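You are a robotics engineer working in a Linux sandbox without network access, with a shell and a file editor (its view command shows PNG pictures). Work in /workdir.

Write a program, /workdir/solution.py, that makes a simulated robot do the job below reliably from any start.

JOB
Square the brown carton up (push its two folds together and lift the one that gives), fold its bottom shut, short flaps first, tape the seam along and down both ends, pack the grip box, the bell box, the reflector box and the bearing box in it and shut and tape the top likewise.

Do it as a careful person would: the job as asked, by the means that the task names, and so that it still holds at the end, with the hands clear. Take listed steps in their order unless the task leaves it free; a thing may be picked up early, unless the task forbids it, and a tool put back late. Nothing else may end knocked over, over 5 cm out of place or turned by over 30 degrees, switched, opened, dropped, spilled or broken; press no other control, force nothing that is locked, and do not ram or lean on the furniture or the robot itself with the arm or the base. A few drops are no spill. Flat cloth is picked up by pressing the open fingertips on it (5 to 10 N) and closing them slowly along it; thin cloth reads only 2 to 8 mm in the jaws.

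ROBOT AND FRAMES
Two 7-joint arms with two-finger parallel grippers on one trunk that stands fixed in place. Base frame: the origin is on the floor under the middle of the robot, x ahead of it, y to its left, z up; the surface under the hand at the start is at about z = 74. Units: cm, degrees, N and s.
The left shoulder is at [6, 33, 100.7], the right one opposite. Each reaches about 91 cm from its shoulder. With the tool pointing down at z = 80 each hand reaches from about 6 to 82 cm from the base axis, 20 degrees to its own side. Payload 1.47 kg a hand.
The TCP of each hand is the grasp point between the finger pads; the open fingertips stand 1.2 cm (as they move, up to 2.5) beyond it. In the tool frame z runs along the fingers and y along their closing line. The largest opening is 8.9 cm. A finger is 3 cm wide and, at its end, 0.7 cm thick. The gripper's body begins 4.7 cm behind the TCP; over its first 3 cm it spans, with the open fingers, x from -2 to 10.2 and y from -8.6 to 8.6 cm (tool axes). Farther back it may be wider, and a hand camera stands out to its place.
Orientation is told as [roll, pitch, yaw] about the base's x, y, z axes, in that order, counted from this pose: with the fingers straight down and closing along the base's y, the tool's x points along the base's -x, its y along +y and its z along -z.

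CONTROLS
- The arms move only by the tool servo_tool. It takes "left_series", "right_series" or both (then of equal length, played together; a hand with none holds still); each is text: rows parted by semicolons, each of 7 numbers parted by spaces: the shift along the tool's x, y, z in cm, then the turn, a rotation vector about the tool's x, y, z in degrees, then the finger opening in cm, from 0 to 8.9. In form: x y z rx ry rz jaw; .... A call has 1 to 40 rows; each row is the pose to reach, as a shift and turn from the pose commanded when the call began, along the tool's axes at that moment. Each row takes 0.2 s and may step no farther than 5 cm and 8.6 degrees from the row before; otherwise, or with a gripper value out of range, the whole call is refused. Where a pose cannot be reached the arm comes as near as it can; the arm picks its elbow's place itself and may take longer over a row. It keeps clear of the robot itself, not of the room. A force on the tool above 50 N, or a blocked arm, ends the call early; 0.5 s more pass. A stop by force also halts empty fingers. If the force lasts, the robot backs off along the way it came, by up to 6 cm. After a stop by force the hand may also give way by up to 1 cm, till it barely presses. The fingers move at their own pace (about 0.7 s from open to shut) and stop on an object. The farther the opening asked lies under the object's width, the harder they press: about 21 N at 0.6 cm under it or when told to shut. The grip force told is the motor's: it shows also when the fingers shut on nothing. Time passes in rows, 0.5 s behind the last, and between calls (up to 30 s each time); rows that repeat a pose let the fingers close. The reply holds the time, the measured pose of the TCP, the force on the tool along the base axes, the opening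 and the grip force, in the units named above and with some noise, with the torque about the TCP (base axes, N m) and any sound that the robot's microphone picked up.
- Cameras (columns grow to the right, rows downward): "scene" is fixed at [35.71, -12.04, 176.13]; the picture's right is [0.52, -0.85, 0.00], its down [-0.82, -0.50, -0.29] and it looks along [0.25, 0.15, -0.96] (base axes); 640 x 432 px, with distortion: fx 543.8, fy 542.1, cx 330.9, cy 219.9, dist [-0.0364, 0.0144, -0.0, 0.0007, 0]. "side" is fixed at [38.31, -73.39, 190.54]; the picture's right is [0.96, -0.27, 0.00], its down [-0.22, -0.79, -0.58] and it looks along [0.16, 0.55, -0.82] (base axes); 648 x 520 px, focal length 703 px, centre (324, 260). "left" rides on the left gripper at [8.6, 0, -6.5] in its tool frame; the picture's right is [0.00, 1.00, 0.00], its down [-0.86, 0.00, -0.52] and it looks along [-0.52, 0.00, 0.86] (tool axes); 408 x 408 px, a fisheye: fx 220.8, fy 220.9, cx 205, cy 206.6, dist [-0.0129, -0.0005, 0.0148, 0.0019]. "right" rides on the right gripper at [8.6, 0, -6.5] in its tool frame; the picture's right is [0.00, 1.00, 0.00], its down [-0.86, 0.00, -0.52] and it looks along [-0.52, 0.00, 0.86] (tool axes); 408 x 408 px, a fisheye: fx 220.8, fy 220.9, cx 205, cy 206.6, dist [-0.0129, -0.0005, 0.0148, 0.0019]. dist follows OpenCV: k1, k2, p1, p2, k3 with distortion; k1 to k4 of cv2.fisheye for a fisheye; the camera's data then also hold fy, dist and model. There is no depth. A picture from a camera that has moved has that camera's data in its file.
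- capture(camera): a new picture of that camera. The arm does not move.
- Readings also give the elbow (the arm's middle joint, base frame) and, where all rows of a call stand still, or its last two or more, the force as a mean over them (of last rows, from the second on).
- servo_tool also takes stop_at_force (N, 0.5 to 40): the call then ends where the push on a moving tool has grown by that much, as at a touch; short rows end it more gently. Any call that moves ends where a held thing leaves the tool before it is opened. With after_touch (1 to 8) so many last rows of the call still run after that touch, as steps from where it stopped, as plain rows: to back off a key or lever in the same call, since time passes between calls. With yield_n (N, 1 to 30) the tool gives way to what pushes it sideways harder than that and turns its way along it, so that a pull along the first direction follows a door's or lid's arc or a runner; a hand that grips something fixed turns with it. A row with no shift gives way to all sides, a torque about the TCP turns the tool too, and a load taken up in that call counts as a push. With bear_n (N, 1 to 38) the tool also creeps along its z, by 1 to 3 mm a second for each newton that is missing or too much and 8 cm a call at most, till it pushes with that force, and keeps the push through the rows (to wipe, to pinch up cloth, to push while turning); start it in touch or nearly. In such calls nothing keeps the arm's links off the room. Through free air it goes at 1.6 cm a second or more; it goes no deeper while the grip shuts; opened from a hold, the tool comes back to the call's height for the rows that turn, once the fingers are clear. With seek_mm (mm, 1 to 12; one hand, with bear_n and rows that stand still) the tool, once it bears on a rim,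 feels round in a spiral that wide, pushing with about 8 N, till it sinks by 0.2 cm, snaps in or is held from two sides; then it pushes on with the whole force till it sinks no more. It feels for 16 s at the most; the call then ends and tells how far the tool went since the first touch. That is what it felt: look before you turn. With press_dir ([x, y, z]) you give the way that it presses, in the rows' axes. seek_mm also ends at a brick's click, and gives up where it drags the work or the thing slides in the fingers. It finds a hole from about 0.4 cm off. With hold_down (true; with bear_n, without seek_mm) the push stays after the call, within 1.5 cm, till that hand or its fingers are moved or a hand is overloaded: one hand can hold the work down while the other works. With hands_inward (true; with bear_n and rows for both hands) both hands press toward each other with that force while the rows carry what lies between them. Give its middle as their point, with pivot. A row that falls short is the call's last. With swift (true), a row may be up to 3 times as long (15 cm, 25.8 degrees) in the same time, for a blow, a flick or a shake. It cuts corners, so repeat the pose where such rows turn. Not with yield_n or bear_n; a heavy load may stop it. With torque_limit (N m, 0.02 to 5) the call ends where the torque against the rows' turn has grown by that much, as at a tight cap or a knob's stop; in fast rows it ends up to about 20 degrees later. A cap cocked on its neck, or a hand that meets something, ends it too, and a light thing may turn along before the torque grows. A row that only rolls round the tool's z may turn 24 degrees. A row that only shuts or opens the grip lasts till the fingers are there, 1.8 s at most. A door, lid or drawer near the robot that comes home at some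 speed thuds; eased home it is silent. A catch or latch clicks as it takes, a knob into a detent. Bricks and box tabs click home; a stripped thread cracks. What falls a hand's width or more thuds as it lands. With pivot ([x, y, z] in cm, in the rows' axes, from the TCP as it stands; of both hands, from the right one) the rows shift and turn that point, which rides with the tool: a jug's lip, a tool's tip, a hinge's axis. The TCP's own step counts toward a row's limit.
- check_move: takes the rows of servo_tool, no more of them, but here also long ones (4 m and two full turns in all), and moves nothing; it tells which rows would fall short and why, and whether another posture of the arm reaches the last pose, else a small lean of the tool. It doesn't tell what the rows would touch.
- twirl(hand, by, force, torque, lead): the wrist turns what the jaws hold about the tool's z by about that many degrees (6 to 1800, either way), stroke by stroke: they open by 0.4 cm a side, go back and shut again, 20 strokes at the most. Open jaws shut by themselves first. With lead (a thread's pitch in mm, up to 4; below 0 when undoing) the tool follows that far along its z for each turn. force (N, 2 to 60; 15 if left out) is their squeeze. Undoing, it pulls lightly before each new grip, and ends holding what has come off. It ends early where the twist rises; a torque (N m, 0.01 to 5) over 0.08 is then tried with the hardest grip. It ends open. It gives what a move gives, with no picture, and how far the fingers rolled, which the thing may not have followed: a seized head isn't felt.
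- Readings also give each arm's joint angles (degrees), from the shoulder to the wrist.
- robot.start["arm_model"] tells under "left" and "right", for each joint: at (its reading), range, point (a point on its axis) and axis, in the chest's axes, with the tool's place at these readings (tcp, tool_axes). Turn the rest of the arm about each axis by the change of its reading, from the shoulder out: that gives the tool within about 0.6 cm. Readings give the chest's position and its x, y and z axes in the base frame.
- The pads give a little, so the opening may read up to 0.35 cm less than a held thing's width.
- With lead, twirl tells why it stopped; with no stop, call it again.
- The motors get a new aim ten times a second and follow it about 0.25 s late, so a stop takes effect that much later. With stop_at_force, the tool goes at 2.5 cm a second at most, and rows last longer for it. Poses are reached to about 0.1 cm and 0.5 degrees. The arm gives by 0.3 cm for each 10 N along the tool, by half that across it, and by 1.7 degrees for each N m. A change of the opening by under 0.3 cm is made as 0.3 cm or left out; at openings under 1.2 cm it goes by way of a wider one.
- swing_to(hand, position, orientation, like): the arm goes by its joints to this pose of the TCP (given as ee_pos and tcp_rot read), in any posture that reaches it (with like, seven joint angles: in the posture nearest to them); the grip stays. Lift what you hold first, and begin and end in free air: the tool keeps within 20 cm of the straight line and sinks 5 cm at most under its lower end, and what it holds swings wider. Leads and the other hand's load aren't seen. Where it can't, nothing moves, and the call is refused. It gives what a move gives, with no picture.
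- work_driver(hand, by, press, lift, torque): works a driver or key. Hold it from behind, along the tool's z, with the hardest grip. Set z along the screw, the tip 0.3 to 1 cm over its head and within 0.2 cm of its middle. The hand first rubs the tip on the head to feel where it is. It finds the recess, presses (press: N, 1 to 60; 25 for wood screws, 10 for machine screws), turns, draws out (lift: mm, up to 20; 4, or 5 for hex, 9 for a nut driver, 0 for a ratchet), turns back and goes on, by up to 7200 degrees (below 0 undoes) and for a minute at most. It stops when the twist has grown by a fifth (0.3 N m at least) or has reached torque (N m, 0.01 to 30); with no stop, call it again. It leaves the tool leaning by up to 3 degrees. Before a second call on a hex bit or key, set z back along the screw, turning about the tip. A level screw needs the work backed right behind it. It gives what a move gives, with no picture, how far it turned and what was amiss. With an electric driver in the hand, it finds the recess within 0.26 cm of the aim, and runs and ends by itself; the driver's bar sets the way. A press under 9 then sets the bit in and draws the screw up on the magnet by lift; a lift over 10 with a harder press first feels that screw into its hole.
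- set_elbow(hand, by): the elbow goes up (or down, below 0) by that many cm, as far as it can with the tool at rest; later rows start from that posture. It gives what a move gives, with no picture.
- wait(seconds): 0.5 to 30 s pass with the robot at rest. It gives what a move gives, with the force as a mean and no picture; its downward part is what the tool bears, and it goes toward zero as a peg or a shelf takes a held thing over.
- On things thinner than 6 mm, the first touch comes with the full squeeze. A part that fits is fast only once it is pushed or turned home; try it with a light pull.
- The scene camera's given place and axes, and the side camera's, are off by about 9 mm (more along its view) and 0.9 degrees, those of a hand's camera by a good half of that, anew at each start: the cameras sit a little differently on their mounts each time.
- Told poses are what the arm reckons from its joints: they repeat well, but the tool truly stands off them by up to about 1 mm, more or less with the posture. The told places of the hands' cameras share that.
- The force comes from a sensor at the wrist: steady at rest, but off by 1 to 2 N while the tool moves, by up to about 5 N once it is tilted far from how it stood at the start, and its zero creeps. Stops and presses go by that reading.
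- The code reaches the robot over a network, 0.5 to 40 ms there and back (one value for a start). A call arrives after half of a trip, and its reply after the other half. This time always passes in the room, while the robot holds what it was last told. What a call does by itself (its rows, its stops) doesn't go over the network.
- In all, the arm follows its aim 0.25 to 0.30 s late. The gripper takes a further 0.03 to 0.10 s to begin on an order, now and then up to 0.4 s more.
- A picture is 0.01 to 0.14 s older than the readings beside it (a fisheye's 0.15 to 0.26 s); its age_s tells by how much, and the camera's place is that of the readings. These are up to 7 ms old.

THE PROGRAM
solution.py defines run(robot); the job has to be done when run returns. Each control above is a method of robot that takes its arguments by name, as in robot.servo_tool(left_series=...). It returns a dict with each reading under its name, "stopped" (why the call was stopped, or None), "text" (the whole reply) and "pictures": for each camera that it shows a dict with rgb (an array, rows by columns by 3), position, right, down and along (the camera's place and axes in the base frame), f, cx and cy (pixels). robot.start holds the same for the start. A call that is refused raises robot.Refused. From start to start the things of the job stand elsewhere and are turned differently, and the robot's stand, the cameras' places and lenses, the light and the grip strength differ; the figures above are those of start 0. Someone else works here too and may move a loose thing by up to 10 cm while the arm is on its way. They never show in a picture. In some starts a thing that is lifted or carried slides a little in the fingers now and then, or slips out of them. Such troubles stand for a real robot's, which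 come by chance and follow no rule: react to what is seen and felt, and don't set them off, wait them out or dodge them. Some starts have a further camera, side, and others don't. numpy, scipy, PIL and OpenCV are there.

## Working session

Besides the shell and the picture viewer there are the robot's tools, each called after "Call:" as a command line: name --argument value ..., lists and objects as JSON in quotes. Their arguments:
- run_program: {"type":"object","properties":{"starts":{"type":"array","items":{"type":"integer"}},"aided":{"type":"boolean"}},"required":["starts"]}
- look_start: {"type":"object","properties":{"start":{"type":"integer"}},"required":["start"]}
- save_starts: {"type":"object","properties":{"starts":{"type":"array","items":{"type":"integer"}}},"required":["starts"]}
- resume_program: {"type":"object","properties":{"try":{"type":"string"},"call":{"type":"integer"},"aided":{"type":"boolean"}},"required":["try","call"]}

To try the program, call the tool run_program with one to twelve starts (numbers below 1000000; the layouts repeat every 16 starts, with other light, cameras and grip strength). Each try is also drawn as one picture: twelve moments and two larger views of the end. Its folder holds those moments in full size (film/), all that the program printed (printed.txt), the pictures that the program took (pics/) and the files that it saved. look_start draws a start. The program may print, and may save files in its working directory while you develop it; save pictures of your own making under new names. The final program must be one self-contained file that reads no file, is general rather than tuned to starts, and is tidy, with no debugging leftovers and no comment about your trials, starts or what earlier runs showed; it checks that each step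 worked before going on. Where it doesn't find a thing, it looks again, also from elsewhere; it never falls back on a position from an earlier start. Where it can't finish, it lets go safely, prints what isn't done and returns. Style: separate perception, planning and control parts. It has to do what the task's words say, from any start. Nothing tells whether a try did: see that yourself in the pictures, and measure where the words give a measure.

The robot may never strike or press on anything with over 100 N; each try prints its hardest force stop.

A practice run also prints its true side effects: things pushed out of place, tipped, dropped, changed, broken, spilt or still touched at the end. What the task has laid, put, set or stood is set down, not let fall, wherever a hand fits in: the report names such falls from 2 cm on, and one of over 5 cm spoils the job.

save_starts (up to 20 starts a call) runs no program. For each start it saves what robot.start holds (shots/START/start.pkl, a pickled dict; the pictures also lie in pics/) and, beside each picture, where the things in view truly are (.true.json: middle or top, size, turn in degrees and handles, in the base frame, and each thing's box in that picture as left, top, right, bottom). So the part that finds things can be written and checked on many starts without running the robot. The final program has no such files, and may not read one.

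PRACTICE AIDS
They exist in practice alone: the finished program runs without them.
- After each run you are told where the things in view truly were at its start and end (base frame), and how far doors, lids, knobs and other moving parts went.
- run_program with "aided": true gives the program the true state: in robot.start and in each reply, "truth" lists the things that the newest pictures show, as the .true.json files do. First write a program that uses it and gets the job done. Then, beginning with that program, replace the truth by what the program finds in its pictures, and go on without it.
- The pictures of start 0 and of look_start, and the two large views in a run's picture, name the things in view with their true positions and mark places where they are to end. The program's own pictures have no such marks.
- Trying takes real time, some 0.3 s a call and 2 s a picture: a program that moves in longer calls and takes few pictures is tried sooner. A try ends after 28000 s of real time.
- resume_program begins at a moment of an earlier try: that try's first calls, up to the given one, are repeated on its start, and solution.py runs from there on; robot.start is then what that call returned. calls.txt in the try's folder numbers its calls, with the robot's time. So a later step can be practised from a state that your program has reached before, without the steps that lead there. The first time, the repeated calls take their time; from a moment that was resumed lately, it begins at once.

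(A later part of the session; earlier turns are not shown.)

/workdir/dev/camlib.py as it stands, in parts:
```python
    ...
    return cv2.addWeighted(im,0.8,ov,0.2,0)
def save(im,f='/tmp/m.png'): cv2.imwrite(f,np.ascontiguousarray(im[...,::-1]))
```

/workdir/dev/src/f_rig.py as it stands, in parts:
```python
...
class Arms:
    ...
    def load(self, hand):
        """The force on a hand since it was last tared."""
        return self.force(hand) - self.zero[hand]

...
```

```bash
cd /workdir/dev/src; cat i_job.py z_dev.py; cat ../mk3.py ../ed.py
```

```text
# ======================================================================================
# The job
# ======================================================================================

class Job:
    """The steps of the job. Each is repeated, after a new look at the carton, until its test holds."""

    def __init__(self, robot):
        self.arms = Arms(robot)
        self.eyes = Eyes(self.arms)
        self.bench = self.planner = self.carton = self.work_spot = None
        self.guesses, self.spots, self.taped = (), {}, set()

    def steps(self):
        """Each step as its name, its test, its action and how often it may be tried."""
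        def folded(carton):
            return min(carton.left_flap, carton.right_flap) > 25

        def shutting(end):
            return [(f'fold the short {end} flaps', lambda carton: carton.short_flaps > 0, self.fold_short_flaps, 3),
                    (f'fold the long {end} flaps', folded, self.fold_long_flaps, 4),
                    (f'tape the {end}', lambda _: end in self.taped, lambda: self.tape(end), 4)]

        bottom, top = shutting('bottom'), shutting('top')
        return [('find the things', lambda carton: carton is not None, self.survey, 3),
                ('square the carton up', lambda carton: carton.corner > 82, self.square_up, 8),
                ('stand the carton up', lambda carton: carton.attitude is STANDING, self.stand_up, 3),
                bottom[0], ('turn the carton lengthwise', self.is_at_work_spot, self.drag, 3), *bottom[1:],
                ('turn the carton over', lambda carton: carton.lower_flaps > 0, self.turn_over, 5),
                ('spread the top flaps', lambda carton: max(carton.left_flap, carton.right_flap) < -35, self.flare, 3),
                *[(f'pack the {box.name}', lambda _, box=box: box.name not in self.spots,
                   lambda box=box: self.pack(box), 5) for box in BOXES],
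                *top]

    def run(self):
        steps = self.steps()
        for n, (name, *step) in enumerate(steps):
            if DEV.skip(self, n, name): continue  #DEV
            try:
                self.achieve(name, *step)
            except Failed as why:
                print(f'Stopped: {why}. Not done: {", ".join(name for name, *_ in steps[n:])}.')
                break
        else:
            print('The carton is packed and taped.')
        self.arms.withdraw()

    def achieve(self, name, test, action, tries):
        for _ in range(tries):
            if test(self.observe()):
                return
            try:
                action()
            except Failed as why:
                print(f'Trying to {name}: {why}.')
                DEV.failed(self)  #DEV
                self.arms.withdraw()
        if not test(self.observe()):
            raise Failed(f'could not {name}')

    def observe(self):
        """The carton; it is looked for anew after each action that may have changed it."""
        if self.guesses:
            self.carton, self.guesses = self.eyes.find_carton(self.guesses), ()
        return self.carton

    def approach(self, plan, *outcomes):
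        """Brings the hands over the carton for a plan, after which it may be as in one of the outcomes."""
        self.guesses = (self.carton,)
        paths = paths_of(plan)
        self.arms.enter(paths)
        self.confirm_carton(paths)
        self.arms.tare(*paths)
        self.guesses = (*outcomes, self.carton)

    def confirm_carton(self, hands):
        self.eyes.confirm(hands, self.carton.spot, lambda pictures: fit_carton(pictures, self.carton))

    def note(self, name, spot, height, discs):
        self.spots[name] = spot
        self.bench.note(name, height, spot, discs)

    def survey(self):
        for pictures in self.eyes.overviews():
            fit = fit_carton(pictures, FLAT_CARTON.at(Spot(60, -15, 90)), 35, 90)
            print('  survey', fit)  #DEV
            if fit.is_sure(0.4):
                break
        else:
            raise Failed('the carton is not found')
        carton, pictures = self.eyes.calibrate(FLAT_CARTON.at(fit.spot.facing(90)), pictures)
        self.bench = Bench(pictures[:2], carton.spot)
        self.planner = Planner(self.arms.models, self.bench)
        fit = fit_gun(pictures[1:2], Spot(55, -45, 0), 30, 180)
        self.note('tape gun', fit.spot if fit.is_sure(0.6) else self.find_gun(Spot(55, -45, 0)), GUN_HEIGHT, GUN_DISCS)
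        for box in BOXES:
            near = Spot(62, 15, 0)
            fit = fit_box(pictures[:1] + pictures[2:5], box, near, TRAY_FLOOR, 30)
            print('  ', box.name, fit, DEV.true(box.name))  #DEV
            self.note(box.name, fit.spot if fit.is_sure(0.5) else self.find_box(box, near), box.size[2] + 0.4,
                      box_discs(box))
        self.bench.note_tray(np.median([self.spots[box.name] for box in BOXES], 0))
        self.carton = carton
        DEV.carton(carton, None, pictures[:2])  #DEV

    def find_gun(self, near):
        return self.eyes.find('tape gun', 'right', near, lambda pictures, reach: fit_gun(pictures, near, reach, 180))

    def find_box(self, box, near):
        return self.eyes.find(box.name, 'left', near,
                              lambda pictures, reach: fit_box(pictures, box, near, TRAY_FLOOR, reach))

    def square_up(self):
        if self.carton.corner > 15:
            return self.overbend()
        goal = self.planner.opening_spot(self.carton.spot)
        return self.open_up() if goal == self.carton.spot else self.slide(goal)

    def slide(self, goal):
        plan = self.planner.choose(slide_plans(self.carton.spot, goal), HERE)
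        self.approach(plan, self.carton.at(goal))
        self.arms.feel_in(plan['near'])
        self.arms.move(0.5, rest=3, **plan['press'])
        shifts = self.arms.press(9, dict.fromkeys(HANDS, -Z), 1.5, 0.035)
        self.arms.move(0.8, rest=2, **offset(plan['slide'], shifts))
        print('    slid', self.arms.load('left'), self.arms.load('right'))  #DEV
        self.arms.move(1.5, **plan['away'])

    def open_up(self):
        spot, arms = self.carton.spot, self.arms
        plan = self.planner.choose([opening_plan()], spot)
        half_open = spot.point(X * (FOLD - OPENING_SHIFT - LONG / 2 - SHORT / 2 * cos(30)))
        self.approach(plan, self.carton._replace(x=half_open[0], y=half_open[1], corner=30))
        arms.move(**plan['near'])
        arms.feel_in(plan['down'], 9)
        arms.move(0.3, rest=3, **plan['push'])
        shifts = arms.press(25, {hand: -SIDE[hand] * heading(spot.yaw) for hand in HANDS}, 2.0)
        plan = plan_at(spot, opening_plan(1.0 + np.linalg.norm(shifts['left'] - shifts['right']) / 2))
        arms.move(rest=2, **plan['give'])
        print('    gave', arms.load('left'), arms.load('right'))  #DEV
        if np.linalg.norm(arms.load('right')) > 18:
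            raise Failed('the fold does not give')
        arms.move(**plan['raise'])
        print('    raised', arms.load('left'), arms.load('right'))  #DEV
        arms.move(**plan['ease'])
        arms.move(**plan['away'])

    def overbend(self):
        carton, arms = self.carton, self.arms
        fold = LONG / 2 + SHORT / 2 * cos(carton.corner)
        plan = self.planner.choose([overbend_plan(fold, carton.corner)], carton.spot)
        square = carton.spot.point(X * (fold - LONG / 2))
        self.approach(plan, carton._replace(x=square[0], y=square[1], corner=90))
        arms.move(**plan['near'])
        arms.feel_in(plan['down'], 9)
        for stage in ('raise', 'leave', 'bend'):
            arms.move(1.5, **plan[stage])
            print('   ', stage, arms.load('left'), arms.load('right'))  #DEV
        arms.wait(15)
        arms.move(**plan['ease'])
        arms.move(**plan['away'])

    def tumble(self, plans, outcome):
        """Squeezes the carton between both hands and turns it a quarter round."""
        plan, arms = self.planner.choose(plans, self.carton.spot), self.arms
        self.approach(plan, outcome)
        arms.feel_in(plan['near'])
        arms.move(0.4, rest=3, **plan['squeeze'])
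        print('    squeeze', arms.load('left'), arms.load('right'))  #DEV
        if np.linalg.norm(arms.load('left') - arms.load('right')) < 4:
            arms.move(**plan['near'])
            raise Failed('the carton is not between the hands')
        arms.move(1.5, **plan['turn'])
        print('    turned', arms.load('left'), arms.load('right'))  #DEV
        arms.move(0.25, rest=1, **plan['lower'])
        arms.move(0.5, **plan['loose'])
        arms.move(**plan['away'])

    def stand_up(self):
        self.tumble(stand_up_plans(), self.carton._replace(attitude=STANDING, corner=90))

    def turn_over(self):
        carton = self.carton
        if carton.attitude is STANDING:
            self.tumble(flip_plans(STANDING), carton._replace(attitude=ON_END))
        else:
            self.tumble(flip_plans(ON_END), carton.with_flaps(0, 0)._replace(attitude=STANDING, lower_flaps=90))

    def bend_flaps(self, plans, outcome, hold, jam=None):
        """Bends two flaps, holds them there so that they take a set, and lets them come back."""
        plan, arms = self.planner.choose(plans, self.carton.spot), self.arms
        self.approach(plan, outcome)
        arms.feel_in(plan['near'])
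        jammed = arms.move(rest=2, touch=jam, **plan['fold'])
        print('    folded', jammed, arms.load('left'), arms.load('right'))  #DEV
        if jammed:
            arms.move(1.0, **plan['near'])
            arms.move(**plan['over'])
            return False
        arms.wait(hold)
        arms.move(**plan['ease'])
        arms.move(**plan['away'])
        return True

    def fold_short_flaps(self):
        self.bend_flaps(short_flap_plans(self.carton.middle), self.carton._replace(short_flaps=88), 20)

    def fold_long_flaps(self):
        carton = self.carton
        plans = long_flap_plans(carton.middle, min(carton.left_flap, carton.right_flap, 0))
        if not self.bend_flaps(plans, carton.with_flaps(88, 50), 15, jam=14):
            print('The long flaps catch on the short ones, which are bent down again.')
            self.observe()
            self.fold_short_flaps()

    def flare(self):
        self.bend_flaps(flare_plans(self.carton.middle), self.carton.with_flaps(0, -60), 10)

    def is_at_work_spot(self, carton):
        return self.work_spot is not None and carton.spot.apart(self.work_spot) < 2.5

    def drag(self):
        """Takes the standing carton by a long flap and slides it to the spot where it is taped and packed."""
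        carton, arms = self.carton, self.arms
        self.work_spot = self.work_spot or self.planner.work_spot(carton.spot)
        plan = self.planner.choose([pinch_plan(carton.middle, self.planner.way(carton.spot, self.work_spot))], HERE)
        self.approach(plan, carton.at(self.work_spot))
        arms.feel_in(plan['down'])
        arms.grip(right=0.0)
        print('    pinch', arms.width('right'))  #DEV
        try:
            if arms.width('right') < 0.15:
                raise Failed('the flap is not between the fingers')
            arms.move(1.0, 4, rest=2, **plan['slide'])
        finally:
            arms.grip(right=4.5)
        arms.move(**plan['away'])

    def tape(self, end):
        carton, planner, arms = self.carton, self.planner, self.arms
        spot, top = carton.spot, top_of(carton.middle)
        gun_spot = self.find_gun(self.spots['tape gun'])
        self.note('tape gun', gun_spot, GUN_HEIGHT, GUN_DISCS)
        plans = tape_plans(top)
        choice = planner.rank(plans, spot, held=HELD_GUN, ignore=['tape gun'])
        plan, last_pitch = plan_at(spot, plans[choice]), LAST_PITCHES[choice]
        taking = planner.choose(gun_plans(), gun_spot, then=[plan], held=HELD_GUN, ignore=['tape gun'])
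        second_hold = planner.choose(second_hold_plans(top), spot)
        first_hold = planner.choose(first_hold_plans(top), spot, then=[second_hold])
        self.guesses = (carton,)
        arms.park()
        arms.turn_for('left', paths_of(first_hold, second_hold)['left'])
        arms.enter(paths_of(taking, plan))
        self.eyes.confirm(['right'], gun_spot, lambda pictures: fit_gun(pictures, gun_spot), 360)
        arms.tare('right')
        gun = TapeGun(arms, self.eyes, taking)
        try:
            gun.take()
            arms.move(4.5, 8, rest=2, **first_hold['over'])
            self.confirm_carton(['left'])
            gun.weigh(plan['beside']['right'], (last_pitch, FIRST_PITCH))
            gun.gauge()
            self.guesses = (carton.with_flaps(90, 90), carton)
            first, seam, last = tape_track(top, last_pitch)
            self.hold_down(first_hold, 15)
            gun.move(plan['near']['right'])
            gun.roll(spot, first)
            self.let_up(first_hold)
            gun.roll(spot, seam)
            self.hold_down(second_hold, 15)
            gun.roll(spot, last)
            gun.move(plan['away']['right'][:2], 1.0)
            self.let_up(second_hold)
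            gun.move(plan['away']['right'][2:])
            self.taped.add(end)
        except Failed:
            arms.withdraw(['left'])
            if gun.is_held and gun.zeros:
                gun.move([shifted(arms.aim['right'], 9 * Z)], 1.0)
            raise
        finally:
            gun.put_back()

    def hold_down(self, plan, force):
        arms = self.arms
        arms.move(4.5, 8, rest=2, **plan['over'])
        arms.tare('left')
        arms.move(**plan['near'])
        arms.move(0.5, rest=3, **plan['press'])
        arms.press(force, {'left': -Z}, 2.5)

    def let_up(self, plan):
        self.arms.move(1.0, **plan['near'])
        self.arms.move(**plan['away'])
        self.arms.park(['left'])

    def pack(self, box):
        arms, width = self.arms, box.size[1]
        spot = self.find_box(box, self.spots[box.name])
        self.note(box.name, spot, box.size[2] + 0.4, box_discs(box))
        pick, put = self.planner.packing(box, spot, TRAY_FLOOR, self.carton)
        arms.enter(paths_of(pick, put))
        self.eyes.confirm(['left'], spot, lambda pictures: fit_box(pictures, box, spot, TRAY_FLOOR),
                          90 if box.size[0] == width else 180)
        arms.move(**pick['near'])
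        arms.feel_in(pick['down'])

        def check_grip():
            print('    width', arms.width('left'))  #DEV
            if abs(arms.width('left') - width) > 0.6:
                raise Failed('it is not between the fingers')

        try:
            arms.grip(left=0.0)
            check_grip()
            arms.move(2.0, **pick['lift'])
            check_grip()
            arms.move(rest=2, **put['above'])
            check_grip()
            self.guesses = (self.carton,)
            self.confirm_carton(['left'])
            touched = arms.move(1.0, touch=4, **offset(put['set'], {'left': -0.8 * Z}))
            print('    set', touched, arms.pose('left').p - put['set']['left'][0].p, arms.width('left'))  #DEV
            if arms.pose('left').p[2] > put['set']['left'][0].p[2] + 2.2:
                arms.move(**put['above'])
                raise Failed('it met something on its way down')
        except Failed:
            if arms.width('left') > 1 and arms.pose('left').p[2] > TABLE + 12:
                arms.move(left=pick['lift']['left'][::-1])
                arms.move(1.0, touch=4, left=shifted(pick['lift']['left'][0], -3.5 * Z))
            arms.grip(left=width + 2.0)
            raise
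        arms.grip(left=put['rise']['left'][0].jaw)
        del self.spots[box.name]
        self.bench.forget(box.name)
        arms.move(1.0, **put['rise'])
        if 'push' in put:
            arms.grip(left=0.0)
            arms.move(1.5, **put['behind'])
            arms.feel_in(put['lower'])
            pushed = arms.move(0.6, touch=6, **put['push'])
            print('    pushed', pushed, arms.pose('left').p - put['push']['left'][0].p)  #DEV
            arms.move(1.5, **put['back'])
        arms.move(2.0, **put['away'])


def run(robot):
    DEV.begin(robot)  #DEV
    Job(robot).run()


import pickle, zlib, base64, time, os, traceback
np.set_printoptions(precision=2, suppress=True, linewidth=170)
RESUME = None
STOP = 99
class Dev:
    def begin(s, robot):
        s.robot, s.calls, s.T, s.n, s.ns, s.ncart = robot, 0, {}, 0, 0, 0
        s.blob = pickle.loads(zlib.decompress(base64.b64decode(RESUME))) if RESUME else None
        if s.blob:
            s.calls = s.blob['calls']
            for k, v in s.blob['start'].items():
                if k not in robot.start: robot.start[k] = v
        s.start = {k: robot.start[k] for k in ('arm_model', 'chest position', 'chest axes')}
        s.take(robot.start)
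        for name in ('servo_tool', 'swing_to', 'capture', 'wait', 'check_move'):
            def wrapped(f=getattr(robot, name), **k):
                s.calls += 1
                r = f(**k); s.take(r); return r
            setattr(robot, name, wrapped)
    def take(s, r):
        for t in r.get('truth') or []: s.T[t['name']] = t
        s.clock = r.get('clock', getattr(s, 'clock', 0))
    def true(s, name):
        t = s.T.get(name) or s.T.get('red ' + name)
        return '' if not t else f"TRUE {t.get('handles', [t.get('centre')])[0]} {t.get('yaw')} tilt {t.get('tilt')}"
    def shot(s, hand, data, eyes):
        s.last = {**data, 'rgb': np.asarray(data['rgb'])}
        s.ns += 1
        ok, png = cv2.imencode('.png', s.last['rgb'][..., ::-1])
        pickle.dump((s.calls, hand, {**s.last, 'rgb': png}, eyes.mounts[hand].copy(), eyes.arms.pose(hand)[:], list(s.T.values())), open('shots.pkl', 'ab'))
    def carton(s, guess, fit, pictures):
        c = guess if fit is None else Carton(*fit.values, *guess[6:])
        ims = []
        for P in pictures:
            im = np.clip(P.rgb * 120, 0, 255).astype(np.uint8)[..., ::-1].copy(); blocks = c.blocks()
            keep, px, n = outline(P, blocks, edge_marks(blocks, 0.7)); off = colour_edges(P, CARTON_TINT, px, n, 4)
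            for p, o in zip(px, off): cv2.circle(im, tuple(np.round(p).astype(int).tolist()), 1, (0, 255, 0) if abs(o) < 1.3 else (255, 0, 255), -1)
            ims.append(im[:320])
        cv2.imwrite(f'fit_{s.calls:04d}.jpg', np.hstack(ims))
        i = s.T.get('brown carton inside')
        if i: print('     TRUE', i.get('top') or i.get('centre'), i.get('yaw'), ' '.join(f"{''.join(w[0] for w in k.split()[2:])}={t['now']:.0f}" for k, t in sorted(s.T.items()) if k.startswith('brown') and 'now' in t))
    def gun(s, arms):
        t = s.T.get('red tape gun')
        if not t: return ''
        h = arms.pose('right'); A = h.R @ GRASP.R.T; o = h.p - A @ GRASP.p
        a, b = (vec(*t['handles'][0]) - o) @ A, (vec(*t['centre']) - o) @ A
        return f'TRUE handle {a} centre {b} pitch {-math.degrees(math.atan2(b[2] - a[2], b[0] - a[0])):.1f}'
    def roller(s, gun, spot):
        h = gun.arms.pose('right'); A = h.R @ GRASP.R.T; o = h.p - A @ GRASP.p
        return 'at ' + str((o + A @ (gun.slip[:3] + rot(Y, gun.slip[3]) @ ROLLER) - spot.centre) @ rot(Z, spot.yaw))
    def failed(s, job):
        print('    ', traceback.format_exc().strip().splitlines()[3:-1:1][0:1], 'call', s.calls)
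        s.robot.capture(camera='scene')
    def skip(s, job, n, name):
        if s.blob and n < s.blob['n']: return True
        if s.blob and n == s.blob['n']:
            b = s.blob; tup = lambda c: c and Carton(*c[:8], {0: STANDING, 1: LYING, 2: ON_END}[c[8]])
            job.carton, job.guesses = tup(b['carton']), tuple(map(tup, b['guesses']))
            job.spots = {k: Spot(*v) for k, v in b['spots'].items()}; job.taped = b['taped']
            job.work_spot = b['work'] and Spot(*b['work'])
            for h in HANDS: job.eyes.mounts[h][:] = b['mounts'][h]; job.arms.aim[h] = Pose(*b['aim'][h])
            job.bench = Bench.__new__(Bench); B = job.bench
            B.ground = np.dstack([np.moveaxis(np.indices(B.SIZE), 0, -1) * B.CELL + B.CORNER, np.full(B.SIZE, TABLE)])
            B.edge, B.coloured, B.layers = b['edge'], b['coloured'], {}
            for k, (h, m) in b['layers'].items(): B._lay(k, h, m, 1)
            job.planner = Planner(job.arms.models, B)
        if n >= STOP: return True
        print(f'=== {n} {name}: call {s.calls} clock {s.clock} cpu {time.process_time():.0f}')
        if job.bench:
            tup = lambda c: c and (*c[:8], 0 if c.attitude is STANDING else 1 if c.attitude is LYING else 2)
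            B = job.bench
            b = dict(n=n, calls=s.calls, start=s.start, carton=tup(job.carton), guesses=[tup(g) for g in job.guesses],
                     spots={k: v[:] for k, v in job.spots.items()}, taped=job.taped, work=job.work_spot and job.work_spot[:],
                     mounts=job.eyes.mounts, aim={h: a[:] for h, a in job.arms.aim.items()}, edge=B.edge, coloured=B.coloured,
                     layers={k: (h, d <= 0) for k, (h, d) in B.layers.items()})
            open(f'state_{n:02d}.txt', 'wb').write(base64.b64encode(zlib.compress(pickle.dumps(b))))
            if n == 1 and hasattr(B, 'rgb'):
                im = np.clip(B.rgb * 120, 0, 255).astype(np.uint8)[..., ::-1].copy()
                for k, (h, d) in B.layers.items():
                    cs = cv2.findContours((d <= 0).astype(np.uint8), cv2.RETR_EXTERNAL, cv2.CHAIN_APPROX_NONE)[0]
                    cv2.drawContours(im, cs, -1, {'board': (255, 0, 0), 'other things': (255, 0, 255), 'tray': (0, 255, 255)}.get(k, (0, 255, 0)), 1)
                im[int((B.edge - B.CORNER[0]) / B.CELL)] = (0, 0, 255)
                cv2.imwrite('bench.png', im[::-1, ::-1])
        return False
DEV = Dev()
#!/usr/bin/env python
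"""mk3.py [final] [stop=N] [from=RUNDIR:N]"""
import sys,re,glob,pickle,zlib,base64,py_compile
S='/workdir/dev/src/'
s=''.join(open(S+f+'.py').read() for f in ('a_geo','b_model','c_see','d_kin','e_plan','f_rig','g_eyes','h_gun','i_job'))
A=dict(a.split('=') if '=' in a else (a,1) for a in sys.argv[1:])
if 'final' in A:
    s=''.join(l for l in s.splitlines(True) if not l.rstrip().endswith('#DEV'))
else:
    s+=open(S+'z_dev.py').read()
    if 'stop' in A: s=s.replace('STOP = 99','STOP = '+A['stop'])
    if 'from' in A:
        r,n=A['from'].split(':'); d=glob.glob(f'/workdir/runs/{r}*')[0]; b=open(f'{d}/state_{int(n):02d}.txt').read()
        s=s.replace('RESUME = None',f'RESUME = {b!r}'); print('try',d.split('/')[-1],'call',pickle.loads(zlib.decompress(base64.b64decode(b)))['calls'])
out=A.get('out','/workdir/solution.py')
open(out,'w').write(s); py_compile.compile(out,doraise=True); print('ok',len(s.splitlines()),'lines')
import os; os.chdir('/workdir/dev/src')
def sub(f,a,b,all=False):
    s=open(f).read(); assert a in s,(f,a); open(f,'w').write(s.replace(a,b) if all else s.replace(a,b,1))
def cut(f,a,b,new):
    s=open(f).read(); i=s.index(a); j=s.index(b,i) if b else len(s); open(f,'w').write(s[:i]+new+s[j:])
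```

```bash
cd /workdir/runs; ls | tail -5; ls 034*; ls 034*/pics | wc -l; cat 034*/printed.txt | cut -c1-220 | head -220
```

```text
031_start5
031_start8
032_start4
033_start8
034_start8
calls.txt
film
film.png
fit_0139.jpg
fit_0157.jpg
fit_0254.jpg
fit_0272.jpg
fit_0290.jpg
fit_0308.jpg
fit_0341.jpg
fit_0370.jpg
fit_0403.jpg
fit_0409.jpg
fit_0437.jpg
fit_0465.jpg
fit_0497.jpg
fit_0525.jpg
fit_0553.jpg
pics
printed.txt
shots.pkl
solution.py
state_04.txt
state_05.txt
state_06.txt
state_07.txt
state_08.txt
state_09.txt
state_10.txt
state_11.txt
state_12.txt
158
=== 4 turn the carton lengthwise: call 124 clock 297.9 cpu 1
work spot [ 62.    0.8 184.3] [[0.3, 0.7, 0.0, 0.4, 0.0, 0.0, 0.0, 0.0, 0.4, 0.5, 1.6, 1.4, 0.0, 0.0]]
  costs [0.8] chose 0 0.8
  confirm [-0.3  0.   0.1] 0.62 56
    pinch 0.36
  carton
     [ 62.5   1.  184.4  92.5  -0.4   0.8] 0.89 261
     [59.2 -1.1 93.6 68.8  5.6  1.3] 0.30 90
     TRUE [62.1, 0.8, 90.1] 4.0 bbf=0 btf=0 bw=93 fbf=0 ftf=1 lbf=84 ltf=0 lw=87 rbf=87 rtf=-0 rw=87
=== 5 fold the long bottom flaps: call 139 clock 338.5 cpu 9
  costs [0.  0.1 0.2] chose 0 0.0
  confirm [-0.1 -0.1  0.5] 0.67 174
    folded False [-0.4  3.6  5.4] [ 2.4 -2.8  5.5]
  carton
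     [ 62.5   1.1 182.8  91.6  51.2  50.6] 0.94 228
     [ 62.5   1.1 182.6  91.5 -16.   49.9] 0.66 192
     TRUE [62.4, 1.0, 90.1] 3.0 bbf=50 btf=-0 bw=92 fbf=51 ftf=1 lbf=88 ltf=0 lw=88 rbf=88 rtf=-0 rw=88
=== 6 tape the bottom: call 157 clock 387.4 cpu 12
  find tape gun [ 55.3 -46.9 -12. ] 0.98 119 TRUE [55.4, -46.9, 76.9] -13.0 tilt 0
  costs [5.  1.1 0.4] chose 2 0.4
  costs [2.3 2.4 2.6 2.6 2.7 2.8] chose 0 2.3
  costs [0.  0.1 0.2] chose 0 0.0
  costs [0.  0.1] chose 0 0.0
  confirm [ 0.  -0.  -0.5] 1.0 115
  slip [ 0.11 -0.   -0.21 -1.18] grasp [-0.1   0.07 -0.35  0.11] TRUE handle [ 0.08 -0.03  2.69] centre [9.44 1.7  2.91] pitch -1.4
  confirm [ 0.  -0.1  0.3] 0.99 88
  slip [ 0.38 -0.   -0.11  0.46] grasp [-0.1   0.07 -0.35  0.11] TRUE handle [0.34 0.05 2.93] centre [9.63 1.77 2.84] pitch 0.5
    press 15 [-6.1] [0.]
    press 15 [1.2] [-0.49]
    roll [-11.6  85.5] 72 F [-8.4  0.   0. ] n 8.4 shift [0. 0.] w 2.23 [] L [-3.2  1.  15.7] at [-11.77   0.41  85.69]
    roll [-11.6  86.3] 72 F [-4.4  0.7 -0.5] n 4.4 shift [-0.43  0.  ] w 2.23 [] L [-0.7  0.2 14. ] at [-11.62   0.32  86.37]
    roll [-11.6  86.3] 72 F [-4.6  0.3 -0.7] n 4.6 shift [-0.31  0.  ] w 2.23 [] L [-0.7  0.1 14.1] at [-11.62   0.31  86.38]
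    roll [-11.6  87.2] 72 F [-4.6  0.5 -1.2] n 4.6 shift [-0.22  0.  ] w 2.23 [] L [-1.   0.2 14.2] at [-11.4    0.28  87.19]
    roll [-11.6  88. ] 72 F [-3.9  0.3 -1. ] n 3.9 shift [-0.13  0.  ] w 2.23 [] L [-0.9  0.4 14.1] at [-11.26   0.25  87.96]
    roll [-11.6  88. ] 72 F [-4.9  0.1 -1. ] n 4.9 shift [ 0.05 -0.  ] w 2.23 [] L [-0.9  0.3 14. ] at [-11.23   0.25  88.09]
    roll [-11.6  88.8] 72 F [-4.6  0.3 -1.1] n 4.6 shift [ 0.1 -0. ] w 2.23 ['rip'] L [-0.9  0.4 14. ] at [-11.22   0.28  88.81]
    roll [-11.6  89.7] 72 F [-5.3  0.7 -1.1] n 5.3 shift [ 0.18 -0.  ] w 2.23 ['rip'] L [-1.2  0.2 14.1] at [-11.19   0.33  89.72]
    roll [-11.6  90.5] 72 F [-5.1  0.2 -0.6] n 5.1 shift [ 0.17 -0.  ] w 2.23 [] L [-1.3  0.4 14. ] at [-11.18   0.33  90.54]
    roll [-11.4  91.3] 72 F [-3.5  0.3  2.3] n 4.1 shift [ 0.19 -0.  ] w 2.23 ['rip'] L [-0.9  0.3 13.8] at [-10.83   0.12  91.46]
    roll [-11.4  91.3] 72 F [-4.   0.3  4.1] n 5.3 shift [ 0.39 -0.09] w 2.23 [] L [-1.1  0.2 14. ] at [-10.76   0.13  91.51]
    roll [-10.9  91.9] 72 F [-3.8  0.2  2.2] n 4.1 shift [ 0.44 -0.12] w 2.23 [] L [-1.   0.3 13.9] at [-10.33   0.14  91.92]
    roll [-10.9  91.9] 72 F [-4.3  0.   2.5] n 4.7 shift [ 0.54 -0.23] w 2.23 [] L [-0.8  0.2 13.9] at [-10.32   0.16  91.95]
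    roll [-10.4  92.2] 72 F [-3.   0.1  4.3] n 5.1 shift [ 0.6  -0.31] w 2.23 [] L [-0.8  0.2 13.8] at [-9.92  0.08 92.2 ]
    roll [-9.8 92.3] 72 F [-1.8  0.2  6.9] n 6.9 shift [ 0.62 -0.34] w 2.23 [] L [-0.6  0.  13.7] at [-9.36 -0.07 92.32]
    roll [-8.  92.3] 72 F [-1.1  0.1  7.7] n 7.7 shift [ 0.62 -0.36] w 2.23 ['rip'] L [-0.4 -0.1 13.7] at [-7.55 -0.03 92.34]
    roll [-6.  92.3] 72 F [-1.   0.1  8.1] n 8.1 shift [ 0.62 -0.35] w 2.2 ['rip'] L [-0.4  0.  13.7] at [-5.56 -0.06 92.32]
    roll [-4.  92.3] 72 F [-1.3  0.4  8.7] n 8.7 shift [ 0.62 -0.34] w 2.2 ['rip'] L [-0.4  0.1 13.7] at [-3.61 -0.02 92.31]
    stop: stopped in row 4 (left hand): the held thing left the tool; the commanded pose is now the measured one
    roll [-2.  92.3] 67 F [-0.8  0.4  9.4] n 9.4 shift [ 0.62 -0.31] w 2.2 ['rip'] L [ 0.1 -0.1  0. ] at [-1.77 -0.   92.32]
    roll [ 0.  92.3] 61 F [-1.  -0.6  8.5] n 8.5 shift [ 0.62 -0.23] w 2.2 ['rip'] L [ 0.2 -0.3  0. ] at [ 0.37 -0.04 92.27]
    roll [ 2.  92.3] 56 F [-0.6 -0.3  7.6] n 7.6 shift [ 0.62 -0.17] w 2.2 ['rip'] L [ 0.2 -0.2 -0.1] at [ 2.53 -0.01 92.22]
    roll [ 4.  92.3] 51 F [-0.7 -0.3  7. ] n 7.0 shift [ 0.62 -0.12] w 2.2 ['rip'] L [ 0.2 -0.2  0.2] at [ 4.61 -0.03 92.2 ]
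    roll [ 6.  92.3] 45 F [0.6 0.1 8.1] n 8.1 shift [ 0.62 -0.09] w 2.2 ['rip'] L [0.1 0.  0.1] at [ 6.67  0.07 92.15]
    roll [ 8.  92.3] 40 F [-0.7 -0.3  6.8] n 6.8 shift [0.62 0.01] w 2.2 ['rip'] L [ 0.1 -0.2  0.1] at [ 8.78  0.09 92.09]
    press 15 [-2.6] [0.]
    press 15 [0.] [-0.21]
    roll [ 9.8 92.3] 40 F [ 3.4 -0.9  4. ] n 4.0 shift [0.62 0.03] w 2.2 ['rip'] L [-3.2  0.3 14.9] at [11.15  0.03 91.53]
    roll [ 9.8 92.3] 40 F [ 4.1 -0.7  5.1] n 5.1 shift [ 0.62 -0.06] w 2.2 [] L [-3.1  0.2 14.8] at [11.12  0.03 91.55]
    roll [10.4 92.2] 40 F [ 0.3 -0.7  0. ] n 0.1 shift [ 0.62 -0.06] w 2.2 [] L [-3.2  0.3 15. ] at [11.22 -0.1  91.69]
    roll [10.4 92.2] 40 F [-0.  -0.4  0. ] n -0.0 shift [ 0.58 -0.16] w 2.2 [] L [-3.3  0.4 15.2] at [11.09 -0.02 91.68]
    roll [10.4 92.2] 40 F [-0.1 -0.3 -0.1] n -0.1 shift [ 0.54 -0.25] w 2.2 [] L [-3.2  0.2 15.2] at [11.14 -0.05 91.58]
    roll [10.4 92.2] 40 F [ 1.8 -0.4  2.4] n 2.9 shift [ 0.51 -0.34] w 2.2 [] L [-3.   0.2 14.9] at [11.12 -0.13 91.58]
    roll [10.4 92.2] 40 F [ 3.8 -0.4  4.4] n 5.5 shift [ 0.48 -0.41] w 2.2 [] L [-2.9  0.1 14.9] at [11.1  -0.14 91.57]
    roll [11.  91.8] 40 F [ 2.2 -0.3  4.9] n 5.0 shift [ 0.48 -0.4 ] w 2.2 [] L [-2.9  0.2 14.7] at [11.26 -0.07 91.49]
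    roll [11.4 91.2] 40 F [ 2.1 -0.2  0. ] n 1.9 shift [ 0.48 -0.4 ] w 2.2 [] L [-2.9  0.1 14.9] at [11.67 -0.07 90.72]
    roll [11.4 91.2] 40 F [ 3.7 -0.3  0.7] n 3.7 shift [ 0.34 -0.46] w 2.2 ['rip'] L [-2.7  0.  15. ] at [11.58 -0.08 90.73]
    roll [11.4 91.2] 40 F [ 3.6 -0.1  0.7] n 3.6 shift [ 0.27 -0.48] w 2.2 [] L [-2.7  0.1 14.9] at [11.58 -0.07 90.72]
    roll [11.4 91.2] 40 F [ 3.7 -0.2  0.2] n 3.5 shift [ 0.2  -0.51] w 2.23 [] L [-2.4 -0.1 14.7] at [11.52 -0.12 90.56]
    roll [11.4 91.2] 40 F [ 3.9 -0.4  0.1] n 3.6 shift [ 0.13 -0.54] w 2.23 [] L [-2.  -0.3 14.5] at [11.45 -0.1  90.52]
    roll [11.4 91.2] 40 F [ 4.6 -0.2  0.4] n 4.4 shift [ 0.06 -0.57] w 2.23 [] L [-1.8 -0.2 14.6] at [11.44 -0.13 90.49]
    roll [11.6 90.5] 40 F [ 5.1 -0.4  0.7] n 5.1 shift [ 0.02 -0.59] w 2.23 [] L [-1.1 -0.5 14.5] at [11.4  -0.12 90.03]
    roll [11.6 89.7] 40 F [ 4.3 -0.7  0.7] n 4.3 shift [ 0.01 -0.59] w 2.23 ['rip'] L [-1.2 -0.4 14.5] at [11.36 -0.17 89.19]
    roll [11.6 89.7] 40 F [ 5.9 -0.4  0.8] n 5.9 shift [-0.08 -0.59] w 2.23 [] L [-0.9 -0.4 14.2] at [11.31 -0.18 89.13]
    roll [11.6 88.8] 40 F [ 4.8 -0.5  0.4] n 4.8 shift [-0.01 -0.59] w 2.23 [] L [-0.8 -0.2 14.4] at [11.29 -0.16 88.32]
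    roll [11.6 88. ] 40 F [ 5.3 -0.4  0.9] n 5.3 shift [-0.05 -0.59] w 2.23 [] L [-0.7 -0.5 14.3] at [11.29 -0.11 87.53]
    roll [11.6 87.2] 40 F [ 4.9 -0.2  0.8] n 4.9 shift [-0.04 -0.59] w 2.23 ['rip'] L [-0.6 -0.4 14.5] at [11.27 -0.12 86.69]
    roll [11.6 86.3] 40 F [ 4.5 -0.5  0.3] n 4.5 shift [-0.07 -0.59] w 2.23 [] L [-0.6 -0.3 14.4] at [11.3  -0.14 85.84]
    roll [11.6 85.5] 40 F [ 5.3 -0.6  0.5] n 5.3 shift [-0.14 -0.59] w 2.23 [] L [-0.5 -0.3 14.4] at [11.25 -0.14 84.95]
    stop: stopped in row 4 (left hand): the held thing left the tool; the commanded pose is now the measured one
  slip [ 0.33 -0.   -0.15 -1.  ] grasp [-0.1   0.07 -0.35  0.11] TRUE handle [0.28 0.1  2.77] centre [9.73 1.67 2.92] pitch -0.9
  laid [ 0.  -0.3 -1.4]
  carton
     [ 62.6   1.1 183.1  91.1  89.6  84.7] 0.89 238
     [ 62.6   1.1 183.1  91.1  83.   83.8] 0.93 236
     TRUE [62.5, 1.0, 90.1] 3.0 bbf=90 btf=0 bw=91 fbf=90 ftf=1 lbf=90 ltf=0 lw=89 rbf=90 rtf=-0 rw=89
=== 7 turn the carton over: call 254 clock 565.7 cpu 14
  costs [0.7 0.7 0.3 0.4 0.5 0.6 7.5 7.6 1.3 1.4 1.1 1.2] chose 2 0.3
  confirm [-0.1  0.  -0.1] 0.88 108
    squeeze [-1.2  6.7  1.1] [ 0.9 -6.2  0. ]
    turned [-0.5  6.5 -0.6] [-0.4 -6.7  0.5]
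  carton
     [ 62.5   1.2 182.4  91.4  83.   83.8] 0.89 270
     [ 61.1   1.8 188.1  96.1  86.4  83.2] 0.32 82
     TRUE [66.8, 1.2, 84.5] 93.0 bbf=90 btf=0 bw=91 fbf=90 ftf=1 lbf=90 ltf=0 lw=89 rbf=90 rtf=0 rw=89
  costs [5.2 1.7 1.9 0.7 1.  0.9 5.1 4.4 1.4 1.2 1.5 1.4] chose 4 1.0
  confirm [-0.   0.3 -0.4] 0.84 71
    squeeze [-0.8  7.3 -0.2] [ 0.7 -7.6  0.9]
    turned [ 0.2  7.  -0.8] [-0.3 -7.4  0.2]
  carton
     [ 62.5   1.2 182.7  88.7   0.6   1.4] 0.91 189
     [ 64.    1.3 184.5  94.   83.   83.8] 0.38 101
     TRUE [62.7, 1.2, 74.8] -178.0 bbf=90 btf=0 bw=91 fbf=90 ftf=1 lbf=90 ltf=0 lw=89 rbf=90 rtf=0 rw=89
=== 8 spread the top flaps: call 290 clock 647.8 cpu 19
  costs [0.  0.1 0.2] chose 0 0.0
  confirm [-0.1 -0.1 -0.2] 0.76 129
    folded False [-0.6 -1.6  4.1] [0.  1.8 4.3]
  carton
     [ 62.4   1.2 182.9  88.9 -60.1 -58.9] 0.94 243
     [ 62.4   1.1 182.5  88.5  -5.   -9.7] 0.55 125
     TRUE [62.6, 1.1, 74.8] -177.0 bbf=90 btf=-59 bw=91 fbf=90 ftf=-60 lbf=90 ltf=0 lw=89 rbf=90 rtf=0 rw=89
=== 9 pack the grip box: call 308 clock 692.1 cpu 21
  find grip box [67.4 29.6 -0.4] 0.46 34 TRUE [67.0, 30.7, 75.9] -94.0 tilt 0
  find grip box [67.  30.7 -3.4] 0.74 109 TRUE [67.0, 30.7, 75.9] -94.0 tilt 0
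  costs  chose 20 2.2
  confirm [ 0.2  0.  -0.1] 1.0 62
    width 4.72
    width 4.72
    width 4.72
  confirm [ 0.  -0.1  0.2] 0.99 73
    stop: stopped in row 20 (left hand): the force on the tool changed by as much as was asked; the commanded pose now lies on the row's line, as far along as the tool got
    set True [-0.01  0.03  0.03] 4.72
    pushed False [-0.01  0.    0.02]
  carton
     [ 62.4   1.2 182.8  88.8 -60.8 -59.2] 0.92 233
     TRUE [62.6, 1.1, 74.8] -177.0 bbf=90 btf=-59 bw=91 fbf=90 ftf=-60 lbf=90 ltf=0 lw=89 rbf=90 rtf=-0 rw=89
=== 10 pack the bearing box: call 341 clock 753.3 cpu 23
  find bearing box [ 65.9  21.4 -92.9] 0.92 48 TRUE [65.9, 21.4, 75.9] -94.0 tilt 0
  costs  chose 5 1.4
  confirm [ 0.1  0.  -0.8] 1.0 54
    width 4.61
    width 4.61
    width 4.61
  confirm [ 0.2 -1.4 -1.8] 0.95 62
    stop: stopped in row 20 (left hand): the force on the tool changed by as much as was asked; the commanded pose now lies on the row's line, as far along as the tool got
    set True [ 0.03 -0.01  0.04] 4.61
    pushed False [ 0.02 -0.01  0.02]
  carton
     [ 62.6  -0.3 181.6  88.7 -60.6 -59.1] 0.92 224
     TRUE [62.8, -0.3, 74.8] -179.0 bbf=90 btf=-59 bw=91 fbf=90 ftf=-59 lbf=90 ltf=0 lw=89 rbf=90 rtf=-0 rw=89
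=== 11 pack the reflector box: call 370 clock 806.5 cpu 24
  find reflector box [53.9 21.4 -1.7] 0.55 32 TRUE [53.5, 22.2, 75.7] -94.0 tilt 0
  find reflector box [53.4 22.2 -3.1] 0.9 104 TRUE [53.5, 22.2, 75.7] -94.0 tilt 0
  costs  chose 8 2.7
  confirm [ 0.1  0.  -0.5] 0.95 57
    width 4.32
    width 4.32
    width 4.32
  confirm [-0.1 -0.1  0.1] 0.85 92
    stop: stopped in row 20 (left hand): the force on the tool changed by as much as was asked; the commanded pose now lies on the row's line, as far along as the tool got
    set True [ 0.05 -0.01  0.04] 4.32
    pushed False [0.04 0.04 0.05]
  carton
     [ 60.   -0.3 181.1  98.3 -60.5 -59.6] 0.48 113
     TRUE [58.9, -0.5, 74.8] -178.0 bbf=90 btf=-59 bw=91 fbf=90 ftf=-59 lbf=90 ltf=0 lw=89 rbf=90 rtf=-0 rw=89
  carton
     [ 58.6  -0.4 182.   88.9 -59.8 -58.9] 1.00 243
     TRUE [58.9, -0.5, 74.8] -178.0 bbf=90 btf=-59 bw=91 fbf=90 ftf=-59 lbf=90 ltf=0 lw=89 rbf=90 rtf=-0 rw=89
=== 12 pack the bell box: call 409 clock 877.2 cpu 26
  find bell box [54.  31.4 -3.3] 0.9 54 TRUE [54.1, 31.5, 76.4] -94.0 tilt 0
  costs  chose 24 0.3
  confirm [ 0.1  0.1 -0.4] 1.0 60
    width 5.4
    width 5.4
    width 5.4
  confirm [-0.1 -0.1  0.1] 1.0 60
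    stop: stopped in row 18 (left hand): the force on the tool changed by as much as was asked; the commanded pose now lies on the row's line, as far along as the tool got
    set True [ 0.   -0.01  2.6 ] 5.4
    stop: stopped in row 4 (left hand): the force on the tool changed by as much as was asked; the commanded pose now lies on the row's line, as far along as the tool got
Trying to pack the bell box: it met something on its way down.
     ['    ~~~~~~^^'] call 428
  carton
     [ 58.6  -0.4 182.   88.7 -60.2 -58.9] 0.99 243
     TRUE [58.9, -0.5, 74.8] -178.0 bbf=90 btf=-59 bw=91 fbf=90 ftf=-59 lbf=90 ltf=0 lw=89 rbf=90 rtf=-0 rw=89
  find bell box [54.1 31.4 -3.6] 0.9 54 TRUE [54.2, 31.4, 76.4] -94.0 tilt 0
  costs  chose 24 0.3
  confirm [ 0.1 -0.   0.1] 1.0 60
    width 5.4
    width 5.4
    width 5.4
  confirm [-0.1 -0.1  0.1] 1.0 60
    stop: stopped in row 18 (left hand): the force on the tool changed by as much as was asked; the commanded pose now lies on the row's line, as far along as the tool got
    set True [ 0.01 -0.06  2.61] 5.4
    stop: stopped in row 4 (left hand): the force on the tool changed by as much as was asked; the commanded pose now lies on the row's line, as far along as the tool got
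Trying to pack the bell box: it met something on its way down.
     ['    ~~~~~~^^'] call 456
  carton
     [ 58.6  -0.4 182.   88.8 -60.3 -59.3] 0.98 242
     TRUE [58.9, -0.5, 74.8] -178.0 bbf=90 btf=-59 bw=91 fbf=90 ftf=-59 lbf=90 ltf=0 lw=89 rbf=90 rtf=-0 rw=89
  find bell box [54.2 31.   4.5] 0.58 35 TRUE [54.3, 31.4, 76.4] -94.0 tilt 0
  find bell box [54.2 31.4 -4.7] 0.89 107 TRUE [54.3, 31.4, 76.4] -94.0 tilt 0
  costs  chose 24 0.3
  confirm [0.1 0.1 0.9] 1.0 60
    width 5.4
    width 5.4
    width 5.4
  confirm [-0.1 -0.   0.2] 0.98 59
    stop: stopped in row 18 (left hand): the force on the tool changed by as much as was asked; the commanded pose now lies on the row's line, as far along as the tool got
    set True [0.08 0.07 2.6 ] 5.4
    stop: stopped in row 4 (left hand): the force on the tool changed by as much as was asked; the commanded pose now lies on the row's line, as far along as the tool got
Trying to pack the bell box: it met something on its way down.
     ['    ~~~~~~^^'] call 488
  carton
     [ 58.7  -0.4 181.9  88.7 -60.4 -59.3] 0.99 243
     TRUE [58.9, -0.5, 74.8] -178.0 bbf=90 btf=-59 bw=91 fbf=90 ftf=-59 lbf=90 ltf=0 lw=89 rbf=90 rtf=-0 rw=89
  find bell box [54.2 31.3 -4.7] 0.88 53 TRUE [54.3, 31.3, 76.4] -95.0 tilt 0
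  costs  chose 24 0.3
  confirm [ 0.1  0.  -0.1] 1.0 60
    width 5.4
    width 5.4
    width 5.4
  confirm [-0.1 -0.1  0.2] 0.98 59
    stop: stopped in row 18 (left hand): the force on the tool changed by as much as was asked; the commanded pose now lies on the row's line, as far along as the tool got
    set True [0.05 0.01 2.61] 5.4
    stop: stopped in row 4 (left hand): the force on the tool changed by as much as was asked; the commanded pose now lies on the row's line, as far along as the tool got
Trying to pack the bell box: it met something on its way down.
     ['    ~~~~~~^^'] call 516
  carton
     [ 58.6  -0.4 181.9  88.7 -60.2 -59.1] 1.00 248
     TRUE [58.9, -0.5, 74.8] -178.0 bbf=90 btf=-59 bw=91 fbf=90 ftf=-59 lbf=90 ltf=0 lw=89 rbf=90 rtf=-0 rw=89
  find bell box [54.2 31.3 -4.8] 0.88 53 TRUE [54.3, 31.3, 76.4] -95.0 tilt 0
```

```bash
cd /workdir/runs/034_start8; ls pics | head -80 | tr '\n' ' '; ls film; cat > /workdir/dev/shots.py <<'E'
#!/usr/bin/env python
"""shots.py RUN  (list) | shots.py RUN i,j,k cols scale -> /tmp/m.png"""
import sys,glob,pickle,cv2,numpy as np
d=glob.glob(f'/workdir/runs/{sys.argv[1]}*')[0]
S=[];f=open(d+'/shots.pkl','rb')
while True:
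    try:S.append(pickle.load(f))
    except EOFError:break
if len(sys.argv)==2:
    print(' '.join(f'{i}:{s[0]}{s[1][0]}' for i,s in enumerate(S)))
else:
    idx=[int(i) for i in sys.argv[2].split(',')];cols=int(sys.argv[3]);sc=float(sys.argv[4])
    ims=[]
    for i in idx:
        im=cv2.imdecode(S[i][2]['rgb'],1);im=cv2.resize(im,None,fx=sc,fy=sc,interpolation=cv2.INTER_CUBIC)
        cv2.putText(im,f'{i}:{S[i][0]}{S[i][1][0]}',(5,18),0,0.55,(0,255,255),1);ims.append(im)
    while len(ims)%cols:ims.append(np.zeros_like(ims[0]))
    cv2.imwrite('/tmp/m.png',np.vstack([np.hstack(ims[i:i+cols]) for i in range(0,len(ims),cols)]))
E
chmod +x /workdir/dev/shots.py; python /workdir/dev/shots.py 034
```

```text
157_right.json 157_right.png 162_right.json 162_right.png 173_left.json 173_left.png 174_right.json 174_right.png 180_left.json 180_left.png 181_right.json 181_right.png 194_left.json 194_left.png 195_right.json 195_right.png 199_right.json 199_right.png 204_right.json 204_right.png 210_right.json 210_right.png 212_right.json 212_right.png 214_left.json 214_left.png 217_right.json 217_right.png 289_right.json 289_right.png 297_left.json 297_left.png 298_right.json 298_right.png 304_left.json 304_left.png 305_right.json 305_right.png 317_left.json 317_left.png 318_right.json 318_right.png 323_left.json 323_left.png 324_right.json 324_right.png 336_left.json 336_left.png 337_right.json 337_right.png 342_left.json 342_left.png 343_right.json 343_right.png 355_left.json 355_left.png 356_right.json 356_right.png 360_left.json 360_left.png 365_left.json 365_left.png 369_left.json 369_left.png 375_left.json 375_left.png 390_left.json 390_left.png 391_right.json 391_right.png 395_left.json 395_left.png 399_left.json 399_left.png 405_left.json 405_left.png 420_left.json 420_left.png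 421_right.json 421_right.png 00_0s.png
01_49s.png
02_93s.png
03_161s.png
04_227s.png
05_367s.png
06_509s.png
07_742s.png
08_872s.png
09_979s.png
10_1099s.png
11_1188s.png
0:128r 1:138l 2:139r 3:144l 4:145r 5:156l 6:157r 7:161r 8:166r 9:171r 10:173r 11:175l 12:178r 13:245r 14:253l 15:254r 16:259l 17:260r 18:271l 19:272r 20:277l 21:278r 22:289l 23:290r 24:295l 25:296r 26:307l 27:308r 28:312l 29:316l 30:320l 31:326l 32:340l 33:341r 34:345l 35:349l 36:355l 37:369l 38:370r 39:374l 40:378l 41:382l 42:388l 43:402l 44:403r 45:408l 46:409r 47:413l 48:417l 49:423l 50:436l 51:437r 52:441l 53:445l 54:451l 55:464l 56:465r 57:469l 58:473l 59:477l 60:483l 61:496l 62:497r 63:501l 64:505l 65:511l 66:524l 67:525r 68:529l 69:533l 70:539l 71:552l 72:553r
```

```bash
cd /workdir; python dev/shots.py 034 14,15,18,19,22,23,36,42,49 3 1.2
```

```text
(no output)
```

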